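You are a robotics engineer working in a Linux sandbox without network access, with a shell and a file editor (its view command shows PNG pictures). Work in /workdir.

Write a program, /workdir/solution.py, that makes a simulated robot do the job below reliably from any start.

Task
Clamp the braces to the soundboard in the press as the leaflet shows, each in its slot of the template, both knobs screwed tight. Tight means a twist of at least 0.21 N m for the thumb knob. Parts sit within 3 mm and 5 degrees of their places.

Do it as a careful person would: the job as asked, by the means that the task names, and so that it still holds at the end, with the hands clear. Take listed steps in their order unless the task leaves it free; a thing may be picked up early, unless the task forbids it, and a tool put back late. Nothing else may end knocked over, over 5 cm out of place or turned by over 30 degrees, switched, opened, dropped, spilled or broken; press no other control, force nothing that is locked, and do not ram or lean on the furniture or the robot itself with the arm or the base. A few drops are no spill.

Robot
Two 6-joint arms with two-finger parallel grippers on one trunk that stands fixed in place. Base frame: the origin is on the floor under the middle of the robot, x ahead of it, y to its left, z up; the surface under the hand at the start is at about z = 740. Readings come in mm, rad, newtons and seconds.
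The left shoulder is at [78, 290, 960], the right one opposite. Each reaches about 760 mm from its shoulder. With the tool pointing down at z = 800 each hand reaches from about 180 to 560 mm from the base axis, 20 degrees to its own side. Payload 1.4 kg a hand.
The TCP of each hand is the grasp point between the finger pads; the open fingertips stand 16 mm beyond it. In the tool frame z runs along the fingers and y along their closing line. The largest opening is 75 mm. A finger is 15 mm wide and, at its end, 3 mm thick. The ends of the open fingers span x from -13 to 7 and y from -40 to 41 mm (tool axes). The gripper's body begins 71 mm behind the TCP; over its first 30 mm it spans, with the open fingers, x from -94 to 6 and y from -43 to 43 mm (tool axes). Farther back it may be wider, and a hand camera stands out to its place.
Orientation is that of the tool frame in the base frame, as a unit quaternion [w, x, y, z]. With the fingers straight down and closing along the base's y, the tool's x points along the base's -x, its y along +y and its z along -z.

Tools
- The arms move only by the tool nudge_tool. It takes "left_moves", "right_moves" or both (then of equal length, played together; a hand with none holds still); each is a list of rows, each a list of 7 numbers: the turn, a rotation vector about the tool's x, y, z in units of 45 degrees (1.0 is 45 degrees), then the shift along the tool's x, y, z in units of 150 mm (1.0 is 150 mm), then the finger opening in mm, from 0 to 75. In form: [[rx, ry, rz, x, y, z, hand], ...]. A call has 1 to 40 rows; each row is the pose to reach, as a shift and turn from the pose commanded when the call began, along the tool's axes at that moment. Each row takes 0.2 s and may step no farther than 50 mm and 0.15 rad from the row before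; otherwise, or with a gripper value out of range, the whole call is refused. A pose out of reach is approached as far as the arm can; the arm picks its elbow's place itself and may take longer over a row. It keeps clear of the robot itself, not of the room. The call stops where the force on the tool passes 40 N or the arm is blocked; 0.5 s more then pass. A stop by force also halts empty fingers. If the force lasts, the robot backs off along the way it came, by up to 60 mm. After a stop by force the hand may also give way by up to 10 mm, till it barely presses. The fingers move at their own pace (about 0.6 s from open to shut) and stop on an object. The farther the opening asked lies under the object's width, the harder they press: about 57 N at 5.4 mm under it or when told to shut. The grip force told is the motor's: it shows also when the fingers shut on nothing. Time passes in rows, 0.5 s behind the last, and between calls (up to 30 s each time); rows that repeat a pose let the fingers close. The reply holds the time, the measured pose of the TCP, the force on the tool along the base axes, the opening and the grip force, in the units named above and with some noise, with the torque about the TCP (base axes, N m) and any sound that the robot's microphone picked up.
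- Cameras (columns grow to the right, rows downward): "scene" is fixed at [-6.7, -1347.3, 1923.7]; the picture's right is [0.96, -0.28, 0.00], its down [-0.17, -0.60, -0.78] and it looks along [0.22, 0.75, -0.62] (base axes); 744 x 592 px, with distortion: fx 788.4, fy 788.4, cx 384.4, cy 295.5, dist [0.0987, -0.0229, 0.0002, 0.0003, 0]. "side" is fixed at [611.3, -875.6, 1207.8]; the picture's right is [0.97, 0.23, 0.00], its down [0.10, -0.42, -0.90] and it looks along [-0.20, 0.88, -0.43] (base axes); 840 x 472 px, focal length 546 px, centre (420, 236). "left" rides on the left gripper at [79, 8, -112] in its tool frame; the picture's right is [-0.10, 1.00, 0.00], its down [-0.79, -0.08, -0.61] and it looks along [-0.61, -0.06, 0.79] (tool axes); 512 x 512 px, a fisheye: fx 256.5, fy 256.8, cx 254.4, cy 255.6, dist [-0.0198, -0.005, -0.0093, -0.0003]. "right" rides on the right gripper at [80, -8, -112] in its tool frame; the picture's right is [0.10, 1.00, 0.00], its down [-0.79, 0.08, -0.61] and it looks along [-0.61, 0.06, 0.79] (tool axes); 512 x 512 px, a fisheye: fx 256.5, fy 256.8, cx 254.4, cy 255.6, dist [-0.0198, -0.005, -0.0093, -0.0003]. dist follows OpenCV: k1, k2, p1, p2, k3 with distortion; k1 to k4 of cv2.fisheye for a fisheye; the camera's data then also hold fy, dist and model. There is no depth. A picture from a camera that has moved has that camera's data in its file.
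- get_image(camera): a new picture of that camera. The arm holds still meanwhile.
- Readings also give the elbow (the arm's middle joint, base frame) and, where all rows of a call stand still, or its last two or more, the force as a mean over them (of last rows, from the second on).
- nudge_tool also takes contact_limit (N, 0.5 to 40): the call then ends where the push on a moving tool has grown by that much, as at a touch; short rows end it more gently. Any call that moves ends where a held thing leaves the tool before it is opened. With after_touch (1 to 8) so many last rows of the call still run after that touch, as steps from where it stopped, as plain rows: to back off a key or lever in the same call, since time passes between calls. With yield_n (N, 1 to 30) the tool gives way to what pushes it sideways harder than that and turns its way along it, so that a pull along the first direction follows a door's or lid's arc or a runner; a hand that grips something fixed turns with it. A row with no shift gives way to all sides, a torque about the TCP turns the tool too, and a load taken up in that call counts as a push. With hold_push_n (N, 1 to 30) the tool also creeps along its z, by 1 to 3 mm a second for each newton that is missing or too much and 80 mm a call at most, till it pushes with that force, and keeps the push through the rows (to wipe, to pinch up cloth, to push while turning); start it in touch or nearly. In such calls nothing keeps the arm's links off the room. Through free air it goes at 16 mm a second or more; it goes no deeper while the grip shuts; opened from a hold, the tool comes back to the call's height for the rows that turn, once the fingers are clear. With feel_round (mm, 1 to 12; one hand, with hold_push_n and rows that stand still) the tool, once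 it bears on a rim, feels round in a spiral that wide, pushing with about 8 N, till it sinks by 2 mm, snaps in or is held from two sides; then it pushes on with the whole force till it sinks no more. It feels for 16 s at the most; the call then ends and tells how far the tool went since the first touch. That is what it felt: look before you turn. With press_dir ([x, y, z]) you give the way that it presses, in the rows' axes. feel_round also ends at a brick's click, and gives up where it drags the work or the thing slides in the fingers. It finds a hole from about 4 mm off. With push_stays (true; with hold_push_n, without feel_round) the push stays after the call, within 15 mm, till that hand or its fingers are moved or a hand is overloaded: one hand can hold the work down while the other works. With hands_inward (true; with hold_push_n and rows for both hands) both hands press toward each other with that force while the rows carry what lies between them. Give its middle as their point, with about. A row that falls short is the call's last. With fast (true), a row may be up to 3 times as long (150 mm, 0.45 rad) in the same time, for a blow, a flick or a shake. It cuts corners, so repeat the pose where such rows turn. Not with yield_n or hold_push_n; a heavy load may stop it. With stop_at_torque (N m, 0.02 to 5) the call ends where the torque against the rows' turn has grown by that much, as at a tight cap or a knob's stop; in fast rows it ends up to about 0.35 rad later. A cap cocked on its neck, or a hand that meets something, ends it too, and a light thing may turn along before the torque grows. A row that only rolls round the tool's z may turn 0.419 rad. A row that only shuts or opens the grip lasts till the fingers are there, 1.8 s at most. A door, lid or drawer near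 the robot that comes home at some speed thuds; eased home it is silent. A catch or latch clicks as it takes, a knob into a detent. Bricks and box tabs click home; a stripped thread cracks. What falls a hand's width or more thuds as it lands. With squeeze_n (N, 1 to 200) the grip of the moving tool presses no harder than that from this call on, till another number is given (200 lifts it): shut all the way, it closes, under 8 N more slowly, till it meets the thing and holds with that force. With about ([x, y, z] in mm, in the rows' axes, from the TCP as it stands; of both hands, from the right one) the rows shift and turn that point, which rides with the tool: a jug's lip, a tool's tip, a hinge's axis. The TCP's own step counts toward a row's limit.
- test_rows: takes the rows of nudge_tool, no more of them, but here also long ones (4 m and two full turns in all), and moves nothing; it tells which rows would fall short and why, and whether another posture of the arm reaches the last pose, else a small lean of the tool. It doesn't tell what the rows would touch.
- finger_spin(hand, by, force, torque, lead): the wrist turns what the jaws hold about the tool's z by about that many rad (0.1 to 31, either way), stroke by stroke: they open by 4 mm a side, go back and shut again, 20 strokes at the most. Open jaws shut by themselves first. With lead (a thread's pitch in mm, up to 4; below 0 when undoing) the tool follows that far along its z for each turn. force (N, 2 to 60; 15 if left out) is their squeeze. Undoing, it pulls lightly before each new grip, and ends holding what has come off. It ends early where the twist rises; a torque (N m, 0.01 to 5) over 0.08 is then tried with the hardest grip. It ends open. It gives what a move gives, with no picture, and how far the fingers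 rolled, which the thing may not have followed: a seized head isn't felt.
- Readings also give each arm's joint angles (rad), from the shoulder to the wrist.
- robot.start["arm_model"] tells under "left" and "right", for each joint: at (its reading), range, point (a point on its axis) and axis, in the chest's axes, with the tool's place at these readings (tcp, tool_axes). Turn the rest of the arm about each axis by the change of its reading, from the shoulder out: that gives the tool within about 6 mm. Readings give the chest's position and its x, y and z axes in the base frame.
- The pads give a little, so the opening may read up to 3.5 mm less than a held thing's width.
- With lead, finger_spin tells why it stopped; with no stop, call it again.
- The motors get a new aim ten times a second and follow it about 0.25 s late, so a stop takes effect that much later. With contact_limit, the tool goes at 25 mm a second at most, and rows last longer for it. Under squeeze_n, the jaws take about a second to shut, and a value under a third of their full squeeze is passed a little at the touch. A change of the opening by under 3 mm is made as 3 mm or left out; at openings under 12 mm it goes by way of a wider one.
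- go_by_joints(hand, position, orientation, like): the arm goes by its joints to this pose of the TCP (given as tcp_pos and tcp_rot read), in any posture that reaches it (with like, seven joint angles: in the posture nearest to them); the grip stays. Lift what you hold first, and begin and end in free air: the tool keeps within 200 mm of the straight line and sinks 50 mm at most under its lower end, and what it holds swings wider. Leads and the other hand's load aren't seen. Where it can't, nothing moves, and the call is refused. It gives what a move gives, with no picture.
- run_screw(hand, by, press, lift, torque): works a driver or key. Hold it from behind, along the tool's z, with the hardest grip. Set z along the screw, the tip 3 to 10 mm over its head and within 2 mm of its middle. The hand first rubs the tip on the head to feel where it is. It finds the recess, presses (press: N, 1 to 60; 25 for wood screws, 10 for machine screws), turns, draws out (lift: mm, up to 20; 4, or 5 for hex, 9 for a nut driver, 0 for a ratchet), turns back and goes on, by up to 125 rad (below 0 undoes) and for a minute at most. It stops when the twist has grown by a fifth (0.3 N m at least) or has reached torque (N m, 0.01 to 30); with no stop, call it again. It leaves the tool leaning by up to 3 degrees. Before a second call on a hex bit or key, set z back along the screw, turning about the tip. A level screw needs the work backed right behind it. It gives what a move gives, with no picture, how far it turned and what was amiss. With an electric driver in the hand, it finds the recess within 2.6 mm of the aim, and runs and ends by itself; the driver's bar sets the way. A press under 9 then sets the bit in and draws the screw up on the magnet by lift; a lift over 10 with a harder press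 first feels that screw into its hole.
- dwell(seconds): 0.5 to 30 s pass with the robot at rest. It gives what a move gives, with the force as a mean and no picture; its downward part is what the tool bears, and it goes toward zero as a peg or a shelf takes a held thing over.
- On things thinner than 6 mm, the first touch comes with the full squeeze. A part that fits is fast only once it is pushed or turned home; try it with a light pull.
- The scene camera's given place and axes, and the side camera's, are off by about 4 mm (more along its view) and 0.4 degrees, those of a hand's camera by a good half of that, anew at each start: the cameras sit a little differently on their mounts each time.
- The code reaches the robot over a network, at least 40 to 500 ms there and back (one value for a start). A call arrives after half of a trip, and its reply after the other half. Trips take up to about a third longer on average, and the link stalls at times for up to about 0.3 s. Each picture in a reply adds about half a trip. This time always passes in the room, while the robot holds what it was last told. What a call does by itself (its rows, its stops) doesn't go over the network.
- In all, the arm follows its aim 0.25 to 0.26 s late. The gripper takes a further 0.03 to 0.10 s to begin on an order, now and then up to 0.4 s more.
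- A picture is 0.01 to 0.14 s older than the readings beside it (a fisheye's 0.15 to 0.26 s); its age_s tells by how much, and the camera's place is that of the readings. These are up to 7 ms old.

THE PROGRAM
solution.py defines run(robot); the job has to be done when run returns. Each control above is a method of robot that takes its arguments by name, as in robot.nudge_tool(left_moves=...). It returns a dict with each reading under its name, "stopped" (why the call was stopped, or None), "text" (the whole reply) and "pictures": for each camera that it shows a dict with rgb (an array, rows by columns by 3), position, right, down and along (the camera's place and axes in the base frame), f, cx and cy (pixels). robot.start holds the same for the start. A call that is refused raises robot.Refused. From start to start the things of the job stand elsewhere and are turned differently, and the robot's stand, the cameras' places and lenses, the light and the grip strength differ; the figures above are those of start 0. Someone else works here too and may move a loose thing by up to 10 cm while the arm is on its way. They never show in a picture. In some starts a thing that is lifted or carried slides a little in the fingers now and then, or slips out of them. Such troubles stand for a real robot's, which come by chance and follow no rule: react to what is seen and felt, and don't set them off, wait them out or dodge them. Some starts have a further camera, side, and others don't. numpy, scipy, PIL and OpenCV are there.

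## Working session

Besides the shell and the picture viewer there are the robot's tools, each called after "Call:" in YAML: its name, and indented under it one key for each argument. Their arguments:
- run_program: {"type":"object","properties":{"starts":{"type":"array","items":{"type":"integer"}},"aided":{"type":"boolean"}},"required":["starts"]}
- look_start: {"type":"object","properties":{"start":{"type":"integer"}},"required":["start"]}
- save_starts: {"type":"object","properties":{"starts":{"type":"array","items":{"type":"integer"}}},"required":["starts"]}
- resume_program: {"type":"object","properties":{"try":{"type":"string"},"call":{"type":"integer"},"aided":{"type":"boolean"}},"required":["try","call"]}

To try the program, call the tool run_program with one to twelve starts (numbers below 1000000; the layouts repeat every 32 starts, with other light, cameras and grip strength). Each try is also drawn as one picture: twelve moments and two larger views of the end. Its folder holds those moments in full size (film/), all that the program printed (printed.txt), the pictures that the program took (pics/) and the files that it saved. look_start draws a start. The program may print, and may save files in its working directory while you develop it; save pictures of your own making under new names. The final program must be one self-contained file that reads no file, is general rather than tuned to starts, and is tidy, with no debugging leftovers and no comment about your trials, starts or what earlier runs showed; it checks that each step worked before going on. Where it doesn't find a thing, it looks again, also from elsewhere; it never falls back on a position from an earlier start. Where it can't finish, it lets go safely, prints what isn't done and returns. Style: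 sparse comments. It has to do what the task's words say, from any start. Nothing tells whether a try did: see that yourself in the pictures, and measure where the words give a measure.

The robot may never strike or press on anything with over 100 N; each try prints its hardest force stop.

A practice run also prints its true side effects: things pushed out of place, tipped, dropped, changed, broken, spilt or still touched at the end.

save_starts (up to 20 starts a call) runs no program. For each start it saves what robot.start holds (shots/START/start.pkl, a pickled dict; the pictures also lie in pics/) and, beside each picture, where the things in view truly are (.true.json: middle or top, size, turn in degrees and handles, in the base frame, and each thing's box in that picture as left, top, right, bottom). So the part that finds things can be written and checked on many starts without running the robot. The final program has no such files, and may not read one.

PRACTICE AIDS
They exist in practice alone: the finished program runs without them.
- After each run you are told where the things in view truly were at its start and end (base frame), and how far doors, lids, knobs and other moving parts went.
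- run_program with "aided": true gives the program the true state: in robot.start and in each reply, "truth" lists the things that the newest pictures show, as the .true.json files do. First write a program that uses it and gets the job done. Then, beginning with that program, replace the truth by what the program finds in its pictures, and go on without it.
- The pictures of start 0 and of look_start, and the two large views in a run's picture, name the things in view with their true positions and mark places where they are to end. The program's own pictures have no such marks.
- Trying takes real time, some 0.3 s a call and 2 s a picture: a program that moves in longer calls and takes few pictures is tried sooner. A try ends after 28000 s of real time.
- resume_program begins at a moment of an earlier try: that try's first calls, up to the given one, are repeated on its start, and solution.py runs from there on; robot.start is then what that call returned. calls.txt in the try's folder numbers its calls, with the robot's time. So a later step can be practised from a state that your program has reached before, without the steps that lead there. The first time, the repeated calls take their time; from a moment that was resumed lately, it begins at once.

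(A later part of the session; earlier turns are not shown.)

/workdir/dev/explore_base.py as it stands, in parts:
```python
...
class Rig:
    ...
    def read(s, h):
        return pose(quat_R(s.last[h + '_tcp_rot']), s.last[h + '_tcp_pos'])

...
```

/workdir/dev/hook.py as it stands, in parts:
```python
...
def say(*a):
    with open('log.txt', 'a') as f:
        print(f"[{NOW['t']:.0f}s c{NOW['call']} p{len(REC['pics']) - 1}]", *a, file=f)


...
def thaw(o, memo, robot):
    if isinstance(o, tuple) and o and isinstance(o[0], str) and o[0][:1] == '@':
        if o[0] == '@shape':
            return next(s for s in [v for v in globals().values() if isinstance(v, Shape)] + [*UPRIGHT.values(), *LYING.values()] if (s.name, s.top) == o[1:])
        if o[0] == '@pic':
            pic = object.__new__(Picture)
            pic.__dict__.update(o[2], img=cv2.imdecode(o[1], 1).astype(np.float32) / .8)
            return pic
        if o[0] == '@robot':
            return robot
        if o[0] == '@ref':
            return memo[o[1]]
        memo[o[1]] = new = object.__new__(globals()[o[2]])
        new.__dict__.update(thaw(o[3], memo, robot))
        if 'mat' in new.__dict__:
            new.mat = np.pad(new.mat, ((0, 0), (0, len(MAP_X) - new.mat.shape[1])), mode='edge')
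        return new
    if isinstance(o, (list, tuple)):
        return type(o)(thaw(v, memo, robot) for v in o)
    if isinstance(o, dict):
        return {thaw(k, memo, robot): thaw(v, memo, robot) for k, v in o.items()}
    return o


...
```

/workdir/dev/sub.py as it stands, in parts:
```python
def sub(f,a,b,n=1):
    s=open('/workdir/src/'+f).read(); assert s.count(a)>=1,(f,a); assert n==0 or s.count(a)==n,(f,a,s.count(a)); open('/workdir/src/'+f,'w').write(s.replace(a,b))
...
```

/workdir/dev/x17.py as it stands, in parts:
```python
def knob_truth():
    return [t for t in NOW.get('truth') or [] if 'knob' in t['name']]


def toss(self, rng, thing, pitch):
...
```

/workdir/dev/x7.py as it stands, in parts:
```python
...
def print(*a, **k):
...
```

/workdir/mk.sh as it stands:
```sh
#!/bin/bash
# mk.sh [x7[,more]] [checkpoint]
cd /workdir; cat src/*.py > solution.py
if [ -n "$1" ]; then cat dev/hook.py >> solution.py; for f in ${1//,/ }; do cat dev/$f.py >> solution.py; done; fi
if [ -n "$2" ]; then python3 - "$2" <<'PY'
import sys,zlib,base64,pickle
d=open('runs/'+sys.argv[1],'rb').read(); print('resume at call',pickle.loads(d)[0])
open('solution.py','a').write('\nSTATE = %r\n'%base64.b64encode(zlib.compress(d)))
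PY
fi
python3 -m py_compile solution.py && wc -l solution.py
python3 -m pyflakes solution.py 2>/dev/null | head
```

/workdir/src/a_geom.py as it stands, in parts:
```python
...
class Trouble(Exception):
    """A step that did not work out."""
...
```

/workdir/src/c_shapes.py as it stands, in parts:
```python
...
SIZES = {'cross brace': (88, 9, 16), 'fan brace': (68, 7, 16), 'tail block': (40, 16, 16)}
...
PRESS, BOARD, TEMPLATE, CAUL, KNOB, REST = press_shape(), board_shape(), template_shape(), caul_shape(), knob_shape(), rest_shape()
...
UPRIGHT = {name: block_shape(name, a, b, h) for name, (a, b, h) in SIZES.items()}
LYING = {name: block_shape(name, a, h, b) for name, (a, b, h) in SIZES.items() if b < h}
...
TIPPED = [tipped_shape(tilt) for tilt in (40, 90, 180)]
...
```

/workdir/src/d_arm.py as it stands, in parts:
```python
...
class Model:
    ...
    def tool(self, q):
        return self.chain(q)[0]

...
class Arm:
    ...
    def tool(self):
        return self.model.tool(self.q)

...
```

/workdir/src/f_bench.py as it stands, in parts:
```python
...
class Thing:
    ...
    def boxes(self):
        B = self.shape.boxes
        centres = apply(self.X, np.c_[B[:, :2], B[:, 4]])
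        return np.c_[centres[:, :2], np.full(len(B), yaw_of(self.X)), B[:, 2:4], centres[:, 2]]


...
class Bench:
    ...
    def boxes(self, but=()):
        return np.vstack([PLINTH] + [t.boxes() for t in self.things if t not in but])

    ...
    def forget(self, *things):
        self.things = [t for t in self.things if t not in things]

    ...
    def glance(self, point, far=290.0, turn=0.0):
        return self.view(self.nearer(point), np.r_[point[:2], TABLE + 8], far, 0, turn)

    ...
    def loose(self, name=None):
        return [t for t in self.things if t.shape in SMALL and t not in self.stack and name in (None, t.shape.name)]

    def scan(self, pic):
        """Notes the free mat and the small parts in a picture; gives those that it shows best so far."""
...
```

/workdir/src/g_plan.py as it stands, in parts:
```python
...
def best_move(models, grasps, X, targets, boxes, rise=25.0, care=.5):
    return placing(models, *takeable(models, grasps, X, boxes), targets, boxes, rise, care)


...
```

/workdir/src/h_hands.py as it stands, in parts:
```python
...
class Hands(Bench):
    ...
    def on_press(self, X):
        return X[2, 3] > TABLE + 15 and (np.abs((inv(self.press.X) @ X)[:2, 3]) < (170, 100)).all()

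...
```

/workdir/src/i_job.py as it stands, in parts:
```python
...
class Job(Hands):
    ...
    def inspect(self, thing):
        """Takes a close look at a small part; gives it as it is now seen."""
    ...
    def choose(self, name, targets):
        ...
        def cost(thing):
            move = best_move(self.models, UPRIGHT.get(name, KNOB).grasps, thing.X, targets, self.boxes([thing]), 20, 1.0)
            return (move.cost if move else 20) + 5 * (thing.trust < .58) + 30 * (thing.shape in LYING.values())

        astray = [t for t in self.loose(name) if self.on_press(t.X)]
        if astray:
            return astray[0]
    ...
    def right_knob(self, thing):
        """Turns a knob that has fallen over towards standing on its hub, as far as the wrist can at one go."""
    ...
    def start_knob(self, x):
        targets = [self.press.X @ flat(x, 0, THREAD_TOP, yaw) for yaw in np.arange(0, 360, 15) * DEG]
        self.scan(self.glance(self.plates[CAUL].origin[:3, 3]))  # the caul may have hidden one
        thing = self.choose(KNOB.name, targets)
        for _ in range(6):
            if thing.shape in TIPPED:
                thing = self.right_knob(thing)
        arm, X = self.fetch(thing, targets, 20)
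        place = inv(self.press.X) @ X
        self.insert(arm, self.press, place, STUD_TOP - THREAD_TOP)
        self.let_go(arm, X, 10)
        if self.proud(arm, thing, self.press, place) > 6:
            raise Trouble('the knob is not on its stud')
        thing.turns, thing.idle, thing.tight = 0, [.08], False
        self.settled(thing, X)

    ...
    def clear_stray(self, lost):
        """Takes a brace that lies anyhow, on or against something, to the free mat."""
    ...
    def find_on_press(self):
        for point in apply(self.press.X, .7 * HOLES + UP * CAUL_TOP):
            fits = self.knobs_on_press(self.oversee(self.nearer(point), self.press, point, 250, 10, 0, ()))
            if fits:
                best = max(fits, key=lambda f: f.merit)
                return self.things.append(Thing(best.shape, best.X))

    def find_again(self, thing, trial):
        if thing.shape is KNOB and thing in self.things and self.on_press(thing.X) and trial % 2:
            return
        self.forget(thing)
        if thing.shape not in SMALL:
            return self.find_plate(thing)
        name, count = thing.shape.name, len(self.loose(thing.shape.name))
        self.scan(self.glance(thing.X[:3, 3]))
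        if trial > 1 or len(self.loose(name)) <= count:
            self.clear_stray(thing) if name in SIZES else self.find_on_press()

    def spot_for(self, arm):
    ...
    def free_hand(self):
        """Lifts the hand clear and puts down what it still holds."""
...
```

```bash
cd /workdir; cat src/g_plan.py; cat dev/x14.py; cat dev/tr.sh
```

```text
# Grasps

TURN_UP = 76  # degrees by which one grasp can turn a knob about the closing line


class Grasp:
    """A tool pose G in a thing's frame, with the fingertips over a point and down to the height low.

    The hand comes in at A, which leans about the thing's length where the arm would not reach otherwise.
    The fingers open to span + slack, and may shut to as much as span + play.
    """

    def __init__(self, point, low, heading, tilt, span, slack, cost=0.0, lean=0.0, play=3.0):
        R = pointing(heading, tilt * DEG)
        p = np.array([*point, 0.0]) - R @ [2, 0, 14]
        p[2] = low - min((R @ [x, 0, 16])[2] for x in (-3, 7))
        self.G, self.span, self.opening, self.tilt, self.play = pose(R, p), span, min(75.0, span + slack), tilt, play
        self.A = shift(z=low) @ pose(rx(lean * DEG)) @ shift(z=-low) @ self.G
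        self.low, self.proud, self.sink = low, max(0.0, .8 - low), 2.5 * (abs(lean) > 20)
        self.cost = cost + (tilt / (38 if tilt > 0 else 18)) ** 2 + (lean / 12) ** 2


def pinches(point, closing, span, low, slack, cost=0.0, tilts=range(-20, 51, 5), **options):
    return [Grasp(point, low, closing + way * 90 * DEG, tilt, span, slack, cost, **options) for way in (1, -1) for tilt in tilts]


def board_grasps(low):
    """From the sound hole to the outline, where the two edges are near enough to parallel."""
    centre, grasps = SOUND_HOLE.mean(0), []
    out = resample(guitar(), .5)[0] - centre
    for angle, cost in ((20, .3), (30, .2), (40, 0), (50, .3), (100, .1), (105, .1)):
        far = np.linalg.norm(out[np.abs(np.arctan2(out[:, 1], out[:, 0]) - angle * DEG).argmin()])
        for a in (angle * DEG, -angle * DEG):
            grasps += pinches(centre + rz(a)[:2, 0] * (far + 22.9) / 2, a, far - 22.9, low, 9, cost + 9 * (low > 0), range(-20, 51 - 15 * (low > 0), 5))
    return grasps


def template_grasps():
    grasps = pinches((49, 0), 0, 67.6, .8, 7, .3) + pinches((19.4, 0), 0, 8.4, .8, 7, .8)
    for side in (1, -1):
        grasps += pinches((46, side * 41.5), 90 * DEG, 37, .8, 14, .5)
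        grasps += [g for x, cost in ((-25, .3), (-45, .7), (-62, 1.4)) for g in pinches((x, side * 32.7), 90 * DEG, 55.8, -2, 7, cost)]
    return grasps


def far_grasps(length, width, height):
    """Rough grasps that only serve to bring a wooden part nearer."""
    grasps, tilts = [], (0, 15, 30, 40, 48, 52)
    for x, lean in itertools.product((0, length / 2 - 8, 8 - length / 2), range(-40, 41, 8)):
        s, c = np.sin(abs(lean) * DEG), np.cos(lean * DEG)
        low = max(height / 6, 1 + (width / 2 + 10) * s)
        if (height - low) * c - width / 2 * s > 2.4:  # the upper finger gets past the top
            grasps += pinches((x, 0), 90 * DEG, width, low, 14, 2 + (x / 50) ** 2, tilts, lean=lean)
    for way, low, skew, tilt in itertools.product((1, -1), (4, 7), (0, 12, -12), range(46, 55, 2)):
        if length + abs(skew) < 70 and low < height / 2:
            grasps.append(Grasp((0, way * (3 - width / 2 + abs(skew) / 4)), low, (way * 90 + skew) * DEG, tilt, length + abs(skew) / 10, 14, 2 + low / 4))
    return grasps


def wood_grasps(shape):
    """The grasps that are fit for the work, and those that will do for moving the part."""
    length, width = np.ptp(shape.outline, axis=0).tolist()
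    xs, short, thin, lying = np.linspace(-1, 1, 5) * (length / 2 - 14), length < 70, width < 8, shape.top < 10
    low, rough = 1.5 if lying else 8.5, far_grasps(length, width, shape.top)
    sides = [g for x in xs for g in pinches((x, 0), 90 * DEG, width, low, 14, (x / 30) ** 2)]
    ends = pinches((0, 0), 0, length, low, 14, .2 if length < 50 else .6) * short
    if lying:
        offered = [Grasp((way * (length / 2 - 7), 0), low, (1 - way) * 90 * DEG, tilt, width, 14) for way in (1, -1) for tilt in range(0, 21, 5)]
        return offered, sides + ends + rough
    for grasp in sides + ends:
        grasp.cost += (grasp.tilt / (30 if grasp.span < 8 else 42)) ** 4
    return [g for g in sides if g.tilt <= 40 or not thin] + ends, rough


def tipped_grasps(shape):
    """The grasps by which the wrist can turn a fallen knob up, and those that will do for moving it."""
    low, turn, tilts = max(.8, knob_resting(shape.tilt)[2] @ (0, 0, 11.5, 1) - 7), min(shape.tilt, TURN_UP), range(-28, 53, 4)
    turning = [Grasp((0, 0), low, heading, tilt, 30, 18) for heading, way in ((0, 1), (np.pi, -1)) for tilt in tilts if tilt + way * turn in tilts]
    return turning, pinches((0, 0), 90 * DEG, 30, low, 18, 0, tilts)


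def stray_grasps(length):
    """Wide pinches for a brace that lies anyhow, as deep as its surroundings allow."""
    grasps = pinches((0, 0), 0, length, 1.5, 14, 4.0, play=10) * (length < 70)
    for x, low, slack, lean in itertools.product((0, -.25, .25, -.42, .42), (1.5, -6, -13), (16, 24, 32), (0, -20, 20)):
        cost = 12 * x * x + (low + 13) / 12 + (40 / slack) ** 2
        grasps += pinches((x * length, 0), 90 * DEG, 8, low, slack, cost, (-15, 0, 15, 30, 45), lean=lean, play=10)
    return grasps


BOARD.rough, TEMPLATE.grasps = board_grasps(.5), template_grasps()
for board_grasp in board_grasps(-6.5):
    hides_press = board_grasp.span < 35 and board_grasp.G[0, 2] > .2  # by the waist, with the camera low over the wide end
    (BOARD.rough if hides_press else BOARD.grasps).append(board_grasp)
CAUL.grasps = [g for x in (-70, -45, -20, 0, 20, 45, 70) for g in pinches((x, 0), 90 * DEG, 22, 14, 20, (x / 35) ** 2)]
KNOB.grasps = [g for a in range(0, 180, 15) for g in pinches((0, 0), a * DEG, 30, 6, 18, 0, range(-20, 41, 5))]
KNOB.rough = [g for a in range(0, 180, 10) for low, cost, tilts in ((6, 0, (45, 50)), (8, 2, (52, 54))) for g in pinches((0, 0), a * DEG, 30, low, 18, cost, tilts)]
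for tipped in TIPPED:
    tipped.grasps, tipped.rough = tipped_grasps(tipped)
for wood in [*UPRIGHT.values(), *LYING.values()]:
    wood.grasps, wood.rough = wood_grasps(wood)


def strain(model, T):
    """How awkward tool poses (any leading axes) are for an arm; infinite where it cannot take them."""
    q, spare = joints(model.hand, inv(model.base()) @ T)
    q = q - model.terms(np.array([0, .9, 1.0, .8, 1.57, 0])) @ model.par[6:-6]
    room = np.delete(np.minimum(q - Q_MIN, Q_MAX - q), 2, -1).min(-1) / DEG
    cost = (38 / (np.maximum(spare, 0) + 10)) ** 2 + (7 / (np.maximum(room, 0) + 2)) ** 2
    return np.where((spare > 3) & (room > 2) & (q[..., 2] < 2.8), cost, np.inf)


def hand_clear(T, opening, boxes, camera_gap=12):
    parts = (np.vstack(finger_lumps(opening)), .4), (np.vstack(BODY), 6), (CAMERA, camera_gap)
    return all(clearance(apply(T, points), boxes) > gap for points, gap in parts)


class Move:
    """One hand takes a thing by a grasp and puts it down at a pose."""

    def __init__(self, cost, hand, grasp, to):
        self.cost, self.hand, self.grasp, self.to = cost, hand, grasp, to


def efforts(models, grasps, poses, rise=25.0, taking=False):
    """The strain of coming down by rise, by arm, pose of the thing and grasp."""
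    T = np.array(poses)[:, None] @ np.array([g.A if taking else g.G for g in grasps]).reshape(-1, 4, 4)
    return np.array([np.maximum(strain(model, T), strain(model, shift(z=rise) @ T)) for model in models])


def takeable(models, grasps, X, boxes):
    """Those of the grasps that an arm can take at X, and the strain for each arm."""
    X = shift(z=max(0, TABLE - X[2, 3])) @ X
    strains = efforts(models, grasps, [X], taking=True)
    keep = [k for k, g in enumerate(grasps) if np.isfinite(strains[..., k]).any() and hand_clear(X @ g.A, g.opening, boxes, 5)]
    return [grasps[k] for k in keep], strains[..., keep]


def placing(models, grasps, taking, targets, boxes, rise=25.0, care=.5):
    """The easiest move to one of the targets, given the strain of taking the thing by each grasp; None if there is none."""
    costs = care * (efforts(models, grasps, targets, rise) + [g.cost for g in grasps]) + .5 * taking
    for index in np.argsort(costs, axis=None)[:600]:
        m, t, g = np.unravel_index(index, costs.shape)
        grasp = grasps[g]
        if np.isfinite(costs[m, t, g]) and hand_clear(shift(z=grasp.proud) @ targets[t] @ grasp.G, min(grasp.opening, grasp.span + 7), boxes):
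            return Move(costs[m, t, g], models[m].hand, grasp, targets[t])
    return None


def best_move(models, grasps, X, targets, boxes, rise=25.0, care=.5):
    return placing(models, *takeable(models, grasps, X, boxes), targets, boxes, rise, care)


def best_detour(models, shape, X, spots, targets, boxes, rise):
    """The first of two moves that lead to a target by way of one of the spots, with the cost of both."""
    early, taking = takeable(models, shape.grasps + shape.rough, X, boxes)
    first = .5 * ([g.cost for g in early] + taking + efforts(models, early, spots)).min((0, 2), initial=np.inf)
    ending = [g.cost for g in shape.grasps] + efforts(models, shape.grasps, targets, rise).min(1, keepdims=True)
    second = (ending + .5 * efforts(models, shape.grasps, spots)).min((0, 2), initial=50)
    moves = []
    for s in np.argsort(first + second)[:300]:
        there = len(moves) < 10 and placing(models, early, taking, [spots[s]], boxes)
        if there:
            on = best_move(models, shape.grasps, spots[s], targets, boxes, rise, 1.0)
            there.cost += on.cost if on else 50
            moves.append(there)
    return min(moves, key=lambda m: m.cost, default=None)


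def drawn(press, hand, distance):
    """Where the press stands once the stud on this hand's side has come that much nearer."""
    pivot = min(apply(press, HOLES), key=lambda stud: SIDE[hand] * stud[1])
    return flat(*pivot, SIDE[hand] * distance / (2 * STUD)) @ shift(*-pivot) @ press


def best_stroke(model, caul, part, boxes, fixed, middle):
    """The grasp and the poses by which the caul's long edge best sweeps a far part nearer, and where the part then lies."""
    def way_left(X):
        far = [apart(T, shift(*SHOULDER[model.hand])) for T in (X, part.X)]
        return max(0, far[0] - 610) if far[0] < far[1] - 15 and abs(X[1, 3] - middle) < 570 else np.inf

    grasps, taking = takeable([model], [g for g in CAUL.grasps if g.tilt >= 25], caul.X, boxes)
    nose_down = pose(ry(2.5 * DEG)) @ shift(-160) @ flat(yaw=np.pi * (SIDE[model.hand] * caul.X[1, 0] > 0))
    points, options, low = apply(part.X, part.shape.points), [], TABLE + HOLDER.top
    flats, boxes, fixed = boxes[boxes[:, 5] <= low], boxes[boxes[:, 5] > low], fixed[fixed[:, 5] > low]
    for side, skew, nose, radius in itertools.product((1, -1), range(-20, 61, 10), (70, 100), (160, 280, 700)):
        frame = flat(*part.X[:2, 3], TABLE, bearing(model.hand, part.X[:3, 3]) + side * skew * DEG)
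        pivot = frame @ shift(-radius, side * ((side * apply(inv(frame), points)[:, 1]).min() - 15))
        swings = [pivot @ flat(yaw=side * way / radius) @ inv(pivot) for way in range(0, 260, 15)]
        poses = [swing @ pivot @ shift(radius + nose, -side * 50) @ nose_down for swing in swings]
        ends = [swing @ part.X for swing in swings[:1] + swings[:-1]]
        swept = [np.vstack([apply(X, CAUL.points), apply(swing, points)]) for X, swing in zip(poses, swings)]
        bumps = [np.inf if clearance(P, fixed if k else np.vstack([fixed, boxes]), 0) < 8 else 12 * (clearance(P, boxes, 0) < 8) for k, P in enumerate(swept)]
        drag = np.cumsum([2.5 * (clearance(P, flats, 0) < 4) for P in swept])
        costs = np.maximum.accumulate(efforts([model], grasps, poses)[0] + np.c_[bumps]) + np.c_[drag] + taking[0] + [g.cost for g in grasps]
        options += [(cost + way_left(ends[k]) / 3, grasps[g], poses[:k + 1], ends[k]) for (k, g), cost in np.ndenumerate(costs) if np.isfinite(cost)]
    for cost, grasp, poses, end in sorted(options, key=lambda o: o[0]):
        if np.isfinite(cost) and all(hand_clear(X @ grasp.G, grasp.span, fixed, 5) for X in poses):
            return grasp, poses, end
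    raise Trouble(f'the {part.shape.name} cannot be reached')


def best_sweep(models, seat, boxes):
    """The hand, the grasp and the two end headings of the handiest stroke that turns a knob on this seat."""
    options = []
    for model, tilt in itertools.product(models, range(10, 51, 5)):
        grasp = Grasp((0, 0), 4.5, 0, tilt, 30, 14)
        headings = bearing(model.hand, seat) + np.arange(-90, 91, 10) * DEG
        T = np.array([flat(*seat, heading) @ grasp.G for heading in headings])
        costs = np.maximum(strain(model, T), strain(model, shift(z=20) @ T))
        costs[[not (np.isfinite(c) and hand_clear(shift(z=-2) @ t, grasp.opening, boxes)) for c, t in zip(costs, T)]] = np.inf
        for a, b in itertools.combinations(range(len(headings)), 2):
            options.append((costs[a:b + 1].max() / 2 + 30 / (b - a) + (tilt / 38) ** 2, model.hand, grasp, headings[b], headings[a]))
    cost, *sweep = min(options, key=lambda o: o[0])
    if not np.isfinite(cost):
        raise Trouble('the knob cannot be reached')
    return sweep


DROPS = {}
_travel14, _getattr14 = Bench.travel, Counted.__getattr__


def travel14(self, arm, q):
    rng = NOW.setdefault('rng', np.random.default_rng(int(abs(arm.q[0]) * 1e7)))
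    key = arm.held and (arm.held.shape.name, self.done)
    if key and NOW.setdefault('drops', {}).get(key, 0) < DROPS.get(key[0], 0) and apart(arm.model.tool(q), arm.tool()) > 60:
        NOW['drops'][key] = NOW['drops'].get(key, 0) + 1
        NOW["drop"] = (rng.uniform(globals().get("UMIN", .05), 1), arm)
    return _travel14(self, arm, q)


def getattr14(self, name):
    call = _getattr14(self, name)

    def dropping(**kw):
        u, arm = NOW.pop('drop')
        key = arm.hand + '_moves'
        rows = [list(r) for r in kw[key]]
        P = (np.array(rows)[:, 3:6] @ chain(arm.hand, arm.aim)[0][:3, :3].T)[:, :2]
        s = np.cumsum(np.linalg.norm(np.diff(P, axis=0, prepend=0), axis=1))
        k = int(np.searchsorted(s, u * s[-1]))
        rows = (rows + [list(rows[-1]) for _ in range(3)])[:k + 2]
        for r in rows[max(0, k - 1):]:
            r[6] = min(75.0, arm.width + 30)
        call(**{key: rows})
        r = call(**{key: [[0.0] * 7] * 3})
        r['stopped'] = f'test drop of the {arm.held.shape.name} at {u:.2f}, {(arm.model.tool(arm.q) @ arm.held.X)[:3, 3].round()}'
        return r
    return dropping if name == 'nudge_tool' and 'drop' in NOW else call


Bench.travel, Counted.__getattr__ = travel14, getattr14


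def attempt14(self, step, args=()):
    for trial in range(globals().get('TRIALS', 7)):
        try:
            if trial:
                self.recover(trial)
            step(*args)
            return True
        except Exception as trouble:
            print('Trouble:', trouble)
    print('Trouble:', 'GAVE UP', args[0] if args and isinstance(args[0], str) else '')
    self.free_hand()
    self.work = None
    return step.__name__ in ('set_brace', 'start_knob')


Job.attempt = attempt14
#!/bin/bash
# troubles of a run, with repeats folded
for d in /workdir/runs/$1_start*; do echo "== $(basename $d) $(grep -c . $d/log.txt) lines"; grep -E "##|Error|File" $d/log.txt | sed -e 's/## Trouble: //' -e 's/; the commanded pose.*//' -e 's/the \(left\|right\) arm was stopped: //' | awk '{k=$0; sub(/^\[[^]]*\] /,"",k); if(k==last){n++} else {if(n)printf " (+%d)",n; if(NR>1)printf "\n"; printf "  %s",substr($0,1,150); n=0}; last=k} END{if(n)printf " (+%d)",n; printf "\n"}'; done
```

```bash
cd /workdir; cp -r src old/src_ctx19a; python3 - <<'E'
exec(open('dev/sub.py').read())
sub('i_job.py',"""            move = best_move(self.models, UPRIGHT.get(name, KNOB).grasps, thing.X, targets, self.boxes([thing]), 20, 1.0)
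            return (move.cost if move else 20) + 5 * (thing.trust < .58) + 30 * (thing.shape in LYING.values())

        astray = [t for t in self.loose(name) if self.on_press(t.X)]
""","""            move = best_move(self.models, standing.grasps, thing.X, targets, self.boxes([thing]), 20, 1.0)
            return (move.cost if move else 20) + 5 * (thing.trust < .58) + 30 * (thing.shape is not standing)

        standing, astray = UPRIGHT.get(name, KNOB), [t for t in self.loose(name) if self.on_press(t.X)]
""")
sub('i_job.py',"""                thing = self.right_knob(thing)
        arm, X""","""                thing = self.right_knob(thing)
        if thing.shape in TIPPED:
            raise Trouble('the knob does not stand up')
        arm, X""")
sub('i_job.py',"""        if trial > 1 or len(self.loose(name)) <= count:
            self.clear_stray(thing) if name in SIZES else self.find_on_press()
""","""        missing = len(self.loose(name)) <= count
        if name in SIZES and (missing or trial > 1):
            self.clear_stray(thing)
        elif missing and not any(self.on_press(t.X) for t in self.loose(name)):
            self.find_on_press()
""")
s=open('dev/hook.py').read()
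s=s.replace("[*UPRIGHT.values(), *LYING.values()] if","[*UPRIGHT.values(), *LYING.values(), *TIPPED] if")
open('dev/hook.py','w').write(s)
E
cat > dev/x18.py <<'E'


def tosses(self):
    rng = np.random.default_rng(int(abs(self.arms['left'].q[0]) * 1e7))
    for k in range(4):
        knobs = [t for t in self.loose('knob') if t.shape is KNOB and best_move(self.models[:1], KNOB.grasps, t.X, [t.X], self.boxes([t]), 20, 1.0)]
        if not knobs:
            break
        thing = self.inspect(knobs[0])
        X = toss(self, rng, thing, [35, 60, 45, 70][k])
        self.glance(X[:3, 3], 330)
        seen = knob_truth()
        if not seen:
            say('LOST')
            continue
        t = min(seen, key=lambda t: np.linalg.norm(t['centre'] - X[:3, 3]))
        say('LANDED', np.round(t['centre'], 1), round(t['yaw']), round(t['tilt']), 'moved', round(np.linalg.norm(t['centre'][:2] - X[:2, 3])))
        for trial in range(4):
            try:
                if trial:
                    self.free_hand()
                    self.forget(*[u for u in self.loose('knob') if u.shape in TIPPED])
                self.scan(self.glance(np.array(t['centre'])))
                near = [u for u in self.loose('knob') if np.linalg.norm(u.X[:2, 3] - t['centre'][:2]) < 40]
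                if not near:
                    say('NOT FOUND')
                    continue
                thing = self.inspect(near[0])
                for _ in range(6):
                    t = min(knob_truth(), key=lambda t: np.linalg.norm(t['centre'] - thing.X[:3, 3]))
                    say('STATE', thing.shape.tilt, 'true', round(t['tilt']), np.round(t['centre']))
                    if thing.shape not in TIPPED:
                        break
                    thing = self.right_knob(thing)
                break
            except Exception as trouble:
                print('Trouble:', trouble)
                seen = knob_truth()
                if seen:
                    t = min(seen, key=lambda u: np.linalg.norm(np.array(u['centre']) - self.arms[self.busy].tool()[:3, 3]))
E
./mk.sh x7,x17,x18
```

```text
2559 solution.py
```

Call:
run_program:
  starts: [379,380,381,382,383,384,386,387]
  aided: true

```text
start 379: the program ran to its end; ended at 492 s after 287 calls; force stops 1, the hardest at 40 N; side effects: none; picture: runs/062_start379/film.png
truly, at the start (base frame, mm): spruce soundboard middle [419.0, 333.0, 765.0], turned -178.0 degrees; orange template middle [437.0, -217.0, 767.0], turned 179.0 degrees; cross brace middle [364.0, -512.0, 748.0], turned -161.0 degrees; cross brace middle [476.0, -303.0, 748.0], turned -2.0 degrees; tail block middle [676.0, -286.0, 748.0], turned 167.0 degrees; fan brace middle [286.0, -175.0, 748.0], turned 33.0 degrees; fan brace middle [464.0, -440.0, 748.0], turned -144.0 degrees; fan brace middle [310.0, -267.0, 748.0], turned 95.0 degrees; clear caul middle [300.0, 27.0, 757.0], turned -93.0 degrees; thumb knob middle [511.0, 444.0, 748.0], turned -76.0 degrees; thumb knob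 middle [439.0, 486.0, 748.0], turned -94.0 degrees; soundboard rest middle [404.0, 333.0, 752.0], turned -88.0 degrees; template rest middle [422.0, -216.0, 752.0], turned -91.0 degrees; brace holder middle [404.0, -352.0, 743.0], turned -90.0 degrees; press base middle [485.0, 40.0, 774.0], turned -90.0 degrees
truly, at the end (base frame, mm): spruce soundboard middle [463.0, 327.0, 765.0], turned -178.0 degrees; orange template middle [437.0, -217.0, 767.0], turned 179.0 degrees; cross brace middle [364.0, -512.0, 748.0], turned -161.0 degrees; cross brace middle [476.0, -303.0, 748.0], turned -2.0 degrees; tail block middle [676.0, -286.0, 748.0], turned 167.0 degrees; fan brace middle [286.0, -175.0, 748.0], turned 33.0 degrees; fan brace middle [464.0, -440.0, 748.0], turned -144.0 degrees; fan brace middle [310.0, -267.0, 748.0], turned 95.0 degrees; clear caul middle [300.0, 27.0, 757.0], turned -93.0 degrees; thumb knob middle [715.0, 446.0, 748.0], turned -149.0 degrees; thumb knob middle [405.0, 589.0, 748.0], turned 159.0 degrees; brace holder middle [404.0, -352.0, 743.0], turned -90.0 degrees; soundboard rest middle [402.0, 335.0, 752.0], turned -90.0 degrees; template rest middle [422.0, -216.0, 752.0], turned -91.0 degrees
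left: ['tosses'] real 356

start 380: the program ran to its end; ended at 238 s after 147 calls; force stops 0; side effects: press knob0 on the floor; picture: runs/062_start380/film.png
truly, at the start (base frame, mm): spruce soundboard middle [432.0, 231.0, 765.0], turned 178.0 degrees; orange template middle [410.0, -319.0, 767.0], turned 180.0 degrees; cross brace middle [334.0, -587.0, 748.0], turned 111.0 degrees; cross brace middle [227.0, -542.0, 748.0], turned -100.0 degrees; tail block middle [542.0, -355.0, 748.0], turned -150.0 degrees; fan brace middle [438.0, -390.0, 748.0], turned 178.0 degrees; fan brace middle [589.0, -532.0, 748.0], turned 71.0 degrees; fan brace middle [471.0, -579.0, 748.0], turned -19.0 degrees; clear caul middle [317.0, -80.0, 757.0], turned -91.0 degrees; thumb knob middle [310.0, 381.0, 748.0], turned -27.0 degrees; thumb knob middle [487.0, 408.0, 748.0], turned -46.0 degrees; brace holder middle [404.0, -452.0, 743.0], turned -90.0 degrees; press base middle [485.0, -60.0, 774.0], turned -90.0 degrees; soundboard rest middle [417.0, 232.0, 752.0], turned -92.0 degrees; template rest middle [395.0, -318.0, 752.0], turned -90.0 degrees
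truly, at the end (base frame, mm): spruce soundboard middle [432.0, 231.0, 765.0], turned 178.0 degrees; orange template middle [410.0, -319.0, 767.0], turned 180.0 degrees; cross brace middle [334.0, -587.0, 748.0], turned 111.0 degrees; cross brace middle [227.0, -542.0, 748.0], turned -100.0 degrees; tail block middle [542.0, -355.0, 748.0], turned -150.0 degrees; fan brace middle [438.0, -390.0, 748.0], turned 178.0 degrees; fan brace middle [589.0, -532.0, 748.0], turned 71.0 degrees; fan brace middle [471.0, -579.0, 748.0], turned -19.0 degrees; clear caul middle [317.0, -80.0, 757.0], turned -91.0 degrees; thumb knob middle [909.0, 606.0, 8.0], turned -111.0 degrees; thumb knob middle [580.0, 539.0, 754.0], turned 166.0 degrees; brace holder middle [404.0, -452.0, 743.0], turned -90.0 degrees; template rest middle [395.0, -318.0, 752.0], turned -90.0 degrees; soundboard rest middle [417.0, 232.0, 752.0], turned -92.0 degrees
left: [] real 164

start 381: the program ran to its end; ended at 298 s after 172 calls; force stops 0; side effects: none; picture: runs/062_start381/film.png
truly, at the start (base frame, mm): spruce soundboard middle [402.0, 378.0, 765.0], turned 177.0 degrees; orange template middle [458.0, -165.0, 767.0], turned 179.0 degrees; cross brace middle [663.0, -366.0, 748.0], turned -118.0 degrees; cross brace middle [674.0, -265.0, 748.0], turned 130.0 degrees; tail block middle [531.0, -323.0, 752.0], turned -4.0 degrees; fan brace middle [445.0, -275.0, 752.0], turned -4.0 degrees; fan brace middle [295.0, -123.0, 748.0], turned 26.0 degrees; fan brace middle [443.0, -385.0, 748.0], turned 141.0 degrees; clear caul middle [352.0, 99.0, 757.0], turned -93.0 degrees; thumb knob middle [422.0, 576.0, 748.0], turned -137.0 degrees; thumb knob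 middle [389.0, 464.0, 748.0], turned 145.0 degrees; soundboard rest middle [387.0, 379.0, 752.0], turned -93.0 degrees; press base middle [535.0, 90.0, 774.0], turned -90.0 degrees; brace holder middle [430.0, -295.0, 743.0], turned -94.0 degrees; template rest middle [443.0, -164.0, 752.0], turned -91.0 degrees
truly, at the end (base frame, mm): spruce soundboard middle [402.0, 378.0, 765.0], turned 177.0 degrees; orange template middle [458.0, -165.0, 767.0], turned 179.0 degrees; cross brace middle [663.0, -366.0, 748.0], turned -118.0 degrees; cross brace middle [674.0, -265.0, 748.0], turned 130.0 degrees; tail block middle [531.0, -323.0, 752.0], turned -4.0 degrees; fan brace middle [445.0, -275.0, 752.0], turned -4.0 degrees; fan brace middle [295.0, -123.0, 748.0], turned 26.0 degrees; fan brace middle [443.0, -385.0, 748.0], turned 141.0 degrees; clear caul middle [352.0, 99.0, 757.0], turned -93.0 degrees; thumb knob middle [476.0, 558.0, 754.0], turned 113.0 degrees; thumb knob middle [389.0, 464.0, 748.0], turned 145.0 degrees; soundboard rest middle [387.0, 379.0, 752.0], turned -93.0 degrees; brace holder middle [430.0, -295.0, 743.0], turned -94.0 degrees; template rest middle [443.0, -164.0, 752.0], turned -91.0 degrees
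left: [] real 207

start 382: the program ran to its end; ended at 324 s after 191 calls; force stops 0; side effects: none; picture: runs/062_start382/film.png
truly, at the start (base frame, mm): spruce soundboard middle [414.0, 291.0, 765.0], turned 178.0 degrees; orange template middle [477.0, -272.0, 767.0], turned -177.0 degrees; cross brace middle [746.0, -471.0, 748.0], turned 154.0 degrees; cross brace middle [547.0, -535.0, 748.0], turned 30.0 degrees; tail block middle [287.0, -292.0, 748.0], turned -31.0 degrees; fan brace middle [442.0, -529.0, 748.0], turned 73.0 degrees; fan brace middle [297.0, -518.0, 748.0], turned 82.0 degrees; fan brace middle [686.0, -346.0, 748.0], turned 123.0 degrees; clear caul middle [335.0, -12.0, 757.0], turned -91.0 degrees; thumb knob middle [620.0, 190.0, 748.0], turned -5.0 degrees; thumb knob middle [463.0, 508.0, 748.0], turned 45.0 degrees; soundboard rest middle [399.0, 292.0, 752.0], turned -92.0 degrees; press base middle [535.0, -10.0, 774.0], turned -90.0 degrees; brace holder middle [454.0, -402.0, 743.0], turned -90.0 degrees; template rest middle [462.0, -273.0, 752.0], turned -87.0 degrees; leaflet middle [752.0, 60.0, 873.0], turned -91.0 degrees
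truly, at the end (base frame, mm): spruce soundboard middle [414.0, 291.0, 765.0], turned 178.0 degrees; orange template middle [477.0, -272.0, 767.0], turned -177.0 degrees; cross brace middle [746.0, -471.0, 748.0], turned 154.0 degrees; cross brace middle [547.0, -535.0, 748.0], turned 30.0 degrees; tail block middle [287.0, -292.0, 748.0], turned -31.0 degrees; fan brace middle [442.0, -529.0, 748.0], turned 73.0 degrees; fan brace middle [297.0, -518.0, 748.0], turned 82.0 degrees; fan brace middle [686.0, -346.0, 748.0], turned 123.0 degrees; clear caul middle [335.0, -12.0, 757.0], turned -91.0 degrees; thumb knob middle [642.0, 310.0, 748.0], turned 97.0 degrees; thumb knob middle [368.0, 617.0, 748.0], turned -40.0 degrees; brace holder middle [454.0, -402.0, 743.0], turned -90.0 degrees; soundboard rest middle [399.0, 292.0, 752.0], turned -92.0 degrees; template rest middle [462.0, -273.0, 752.0], turned -87.0 degrees
left: [] real 232

start 383: the program ran to its end; ended at 266 s after 163 calls; force stops 0; side effects: none; picture: runs/062_start383/film.png
truly, at the start (base frame, mm): spruce soundboard middle [432.0, 383.0, 765.0], turned 172.0 degrees; orange template middle [460.0, -168.0, 767.0], turned -180.0 degrees; cross brace middle [695.0, -205.0, 748.0], turned -40.0 degrees; cross brace middle [306.0, -228.0, 748.0], turned -14.0 degrees; tail block middle [649.0, -371.0, 748.0], turned 106.0 degrees; fan brace middle [343.0, -408.0, 748.0], turned 68.0 degrees; fan brace middle [281.0, -161.0, 748.0], turned -79.0 degrees; fan brace middle [484.0, -411.0, 748.0], turned -28.0 degrees; clear caul middle [349.0, 81.0, 757.0], turned -89.0 degrees; thumb knob middle [670.0, 312.0, 748.0], turned -128.0 degrees; thumb knob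 middle [438.0, 565.0, 748.0], turned 73.0 degrees; press base middle [535.0, 90.0, 774.0], turned -90.0 degrees; soundboard rest middle [417.0, 385.0, 752.0], turned -98.0 degrees; brace holder middle [454.0, -302.0, 743.0], turned -90.0 degrees; template rest middle [445.0, -168.0, 752.0], turned -90.0 degrees
truly, at the end (base frame, mm): spruce soundboard middle [434.0, 388.0, 765.0], turned 174.0 degrees; orange template middle [460.0, -168.0, 767.0], turned -180.0 degrees; cross brace middle [695.0, -205.0, 748.0], turned -40.0 degrees; cross brace middle [306.0, -228.0, 748.0], turned -14.0 degrees; tail block middle [649.0, -371.0, 748.0], turned 106.0 degrees; fan brace middle [343.0, -408.0, 748.0], turned 68.0 degrees; fan brace middle [281.0, -161.0, 748.0], turned -79.0 degrees; fan brace middle [484.0, -411.0, 748.0], turned -28.0 degrees; clear caul middle [349.0, 81.0, 757.0], turned -89.0 degrees; thumb knob middle [588.0, 597.0, 754.0], turned -155.0 degrees; thumb knob middle [683.0, 495.0, 748.0], turned 112.0 degrees; soundboard rest middle [418.0, 385.0, 752.0], turned -98.0 degrees; brace holder middle [454.0, -302.0, 743.0], turned -90.0 degrees; template rest middle [445.0, -168.0, 752.0], turned -90.0 degrees
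left: [] real 184

start 384: the program ran to its end; ended at 548 s after 291 calls; force stops 0; side effects: none; picture: runs/062_start384/film.png
truly, at the start (base frame, mm): spruce soundboard middle [378.0, 399.0, 765.0], turned 180.0 degrees; orange template middle [404.0, -168.0, 767.0], turned 180.0 degrees; cross brace middle [244.0, -252.0, 748.0], turned 46.0 degrees; cross brace middle [316.0, -332.0, 752.0], turned 1.0 degrees; tail block middle [695.0, -230.0, 748.0], turned -65.0 degrees; fan brace middle [593.0, -402.0, 748.0], turned -176.0 degrees; fan brace middle [487.0, -389.0, 748.0], turned -176.0 degrees; fan brace middle [611.0, -182.0, 748.0], turned 98.0 degrees; clear caul middle [306.0, 104.0, 757.0], turned -91.0 degrees; thumb knob middle [599.0, 425.0, 748.0], turned -78.0 degrees; thumb knob middle [520.0, 572.0, 748.0], turned 87.0 degrees; press base middle [485.0, 90.0, 774.0], turned -90.0 degrees; brace holder middle [409.0, -309.0, 743.0], turned -89.0 degrees; soundboard rest middle [363.0, 399.0, 752.0], turned -90.0 degrees; template rest middle [389.0, -168.0, 752.0], turned -90.0 degrees
truly, at the end (base frame, mm): spruce soundboard middle [377.0, 403.0, 765.0], turned 173.0 degrees; orange template middle [404.0, -168.0, 767.0], turned 180.0 degrees; cross brace middle [244.0, -252.0, 748.0], turned 46.0 degrees; cross brace middle [316.0, -332.0, 752.0], turned 1.0 degrees; tail block middle [695.0, -230.0, 748.0], turned -65.0 degrees; fan brace middle [593.0, -402.0, 748.0], turned -176.0 degrees; fan brace middle [487.0, -389.0, 748.0], turned -176.0 degrees; fan brace middle [611.0, -182.0, 748.0], turned 98.0 degrees; clear caul middle [306.0, 104.0, 757.0], turned -91.0 degrees; thumb knob middle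 [259.0, -405.0, 748.0], turned -8.0 degrees; thumb knob middle [266.0, 549.0, 748.0], turned -109.0 degrees; soundboard rest middle [353.0, 382.0, 752.0], turned -102.0 degrees; brace holder middle [409.0, -309.0, 743.0], turned -89.0 degrees; template rest middle [389.0, -168.0, 752.0], turned -90.0 degrees
left: [] real 357

start 386: the program ran to its end; ended at 675 s after 374 calls; force stops 2, the hardest at 40 N; side effects: none; picture: runs/062_start386/film.png
truly, at the start (base frame, mm): spruce soundboard middle [343.0, 318.0, 765.0], turned 178.0 degrees; orange template middle [410.0, -219.0, 767.0], turned 180.0 degrees; cross brace middle [622.0, -290.0, 748.0], turned 20.0 degrees; cross brace middle [237.0, -64.0, 748.0], turned 93.0 degrees; tail block middle [284.0, -465.0, 748.0], turned 162.0 degrees; fan brace middle [498.0, -524.0, 748.0], turned -139.0 degrees; fan brace middle [422.0, -455.0, 748.0], turned -165.0 degrees; fan brace middle [483.0, -299.0, 748.0], turned -177.0 degrees; clear caul middle [319.0, 37.0, 757.0], turned -87.0 degrees; thumb knob middle [578.0, 394.0, 748.0], turned -170.0 degrees; thumb knob middle [471.0, 542.0, 748.0], turned 97.0 degrees; template rest middle [395.0, -218.0, 752.0], turned -90.0 degrees; brace holder middle [404.0, -352.0, 743.0], turned -90.0 degrees; press base middle [485.0, 40.0, 774.0], turned -90.0 degrees; soundboard rest middle [328.0, 319.0, 752.0], turned -92.0 degrees
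truly, at the end (base frame, mm): spruce soundboard middle [360.0, 320.0, 765.0], turned 178.0 degrees; orange template middle [410.0, -219.0, 767.0], turned 180.0 degrees; cross brace middle [622.0, -290.0, 748.0], turned 20.0 degrees; cross brace middle [237.0, -64.0, 748.0], turned 93.0 degrees; tail block middle [284.0, -465.0, 748.0], turned 162.0 degrees; fan brace middle [498.0, -524.0, 748.0], turned -139.0 degrees; fan brace middle [422.0, -455.0, 748.0], turned -165.0 degrees; fan brace middle [483.0, -299.0, 748.0], turned -177.0 degrees; clear caul middle [319.0, 37.0, 757.0], turned -87.0 degrees; thumb knob middle [258.0, -530.0, 748.0], turned 63.0 degrees; thumb knob middle [356.0, -439.0, 748.0], turned -34.0 degrees; soundboard rest middle [328.0, 319.0, 752.0], turned -92.0 degrees; brace holder middle [404.0, -352.0, 743.0], turned -90.0 degrees; template rest middle [395.0, -218.0, 752.0], turned -90.0 degrees
left: [] real 472

start 387: the program ran to its end; ended at 418 s after 232 calls; force stops 1, the hardest at 49 N; side effects: press knob0 on the floor; picture: runs/062_start387/film.png
truly, at the start (base frame, mm): spruce soundboard middle [548.0, 189.0, 765.0], turned -176.0 degrees; orange template middle [460.0, -369.0, 767.0], turned 180.0 degrees; cross brace middle [393.0, -644.0, 748.0], turned -123.0 degrees; cross brace middle [307.0, -350.0, 748.0], turned 102.0 degrees; tail block middle [275.0, -480.0, 748.0], turned -100.0 degrees; fan brace middle [679.0, -385.0, 748.0], turned 24.0 degrees; fan brace middle [520.0, -441.0, 748.0], turned -7.0 degrees; fan brace middle [605.0, -583.0, 748.0], turned -141.0 degrees; clear caul middle [352.0, -107.0, 757.0], turned -89.0 degrees; thumb knob middle [315.0,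 230.0, 748.0], turned 57.0 degrees; thumb knob middle [352.0, 366.0, 748.0], turned 32.0 degrees; brace holder middle [454.0, -502.0, 743.0], turned -90.0 degrees; press base middle [535.0, -110.0, 774.0], turned -90.0 degrees; template rest middle [445.0, -368.0, 752.0], turned -90.0 degrees; soundboard rest middle [533.0, 188.0, 752.0], turned -86.0 degrees
truly, at the end (base frame, mm): spruce soundboard middle [548.0, 189.0, 765.0], turned -176.0 degrees; orange template middle [460.0, -369.0, 767.0], turned 180.0 degrees; cross brace middle [393.0, -644.0, 748.0], turned -123.0 degrees; cross brace middle [307.0, -350.0, 748.0], turned 102.0 degrees; tail block middle [275.0, -480.0, 748.0], turned -100.0 degrees; fan brace middle [679.0, -385.0, 748.0], turned 24.0 degrees; fan brace middle [520.0, -441.0, 748.0], turned -7.0 degrees; fan brace middle [605.0, -583.0, 748.0], turned -141.0 degrees; clear caul middle [352.0, -107.0, 757.0], turned -89.0 degrees; thumb knob middle [413.0, 651.0, 8.0], turned -86.0 degrees; thumb knob middle [652.0, 340.0, 754.0], turned -23.0 degrees; brace holder middle [454.0, -502.0, 743.0], turned -90.0 degrees; template rest middle [445.0, -368.0, 752.0], turned -90.0 degrees
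left: [] real 273
```

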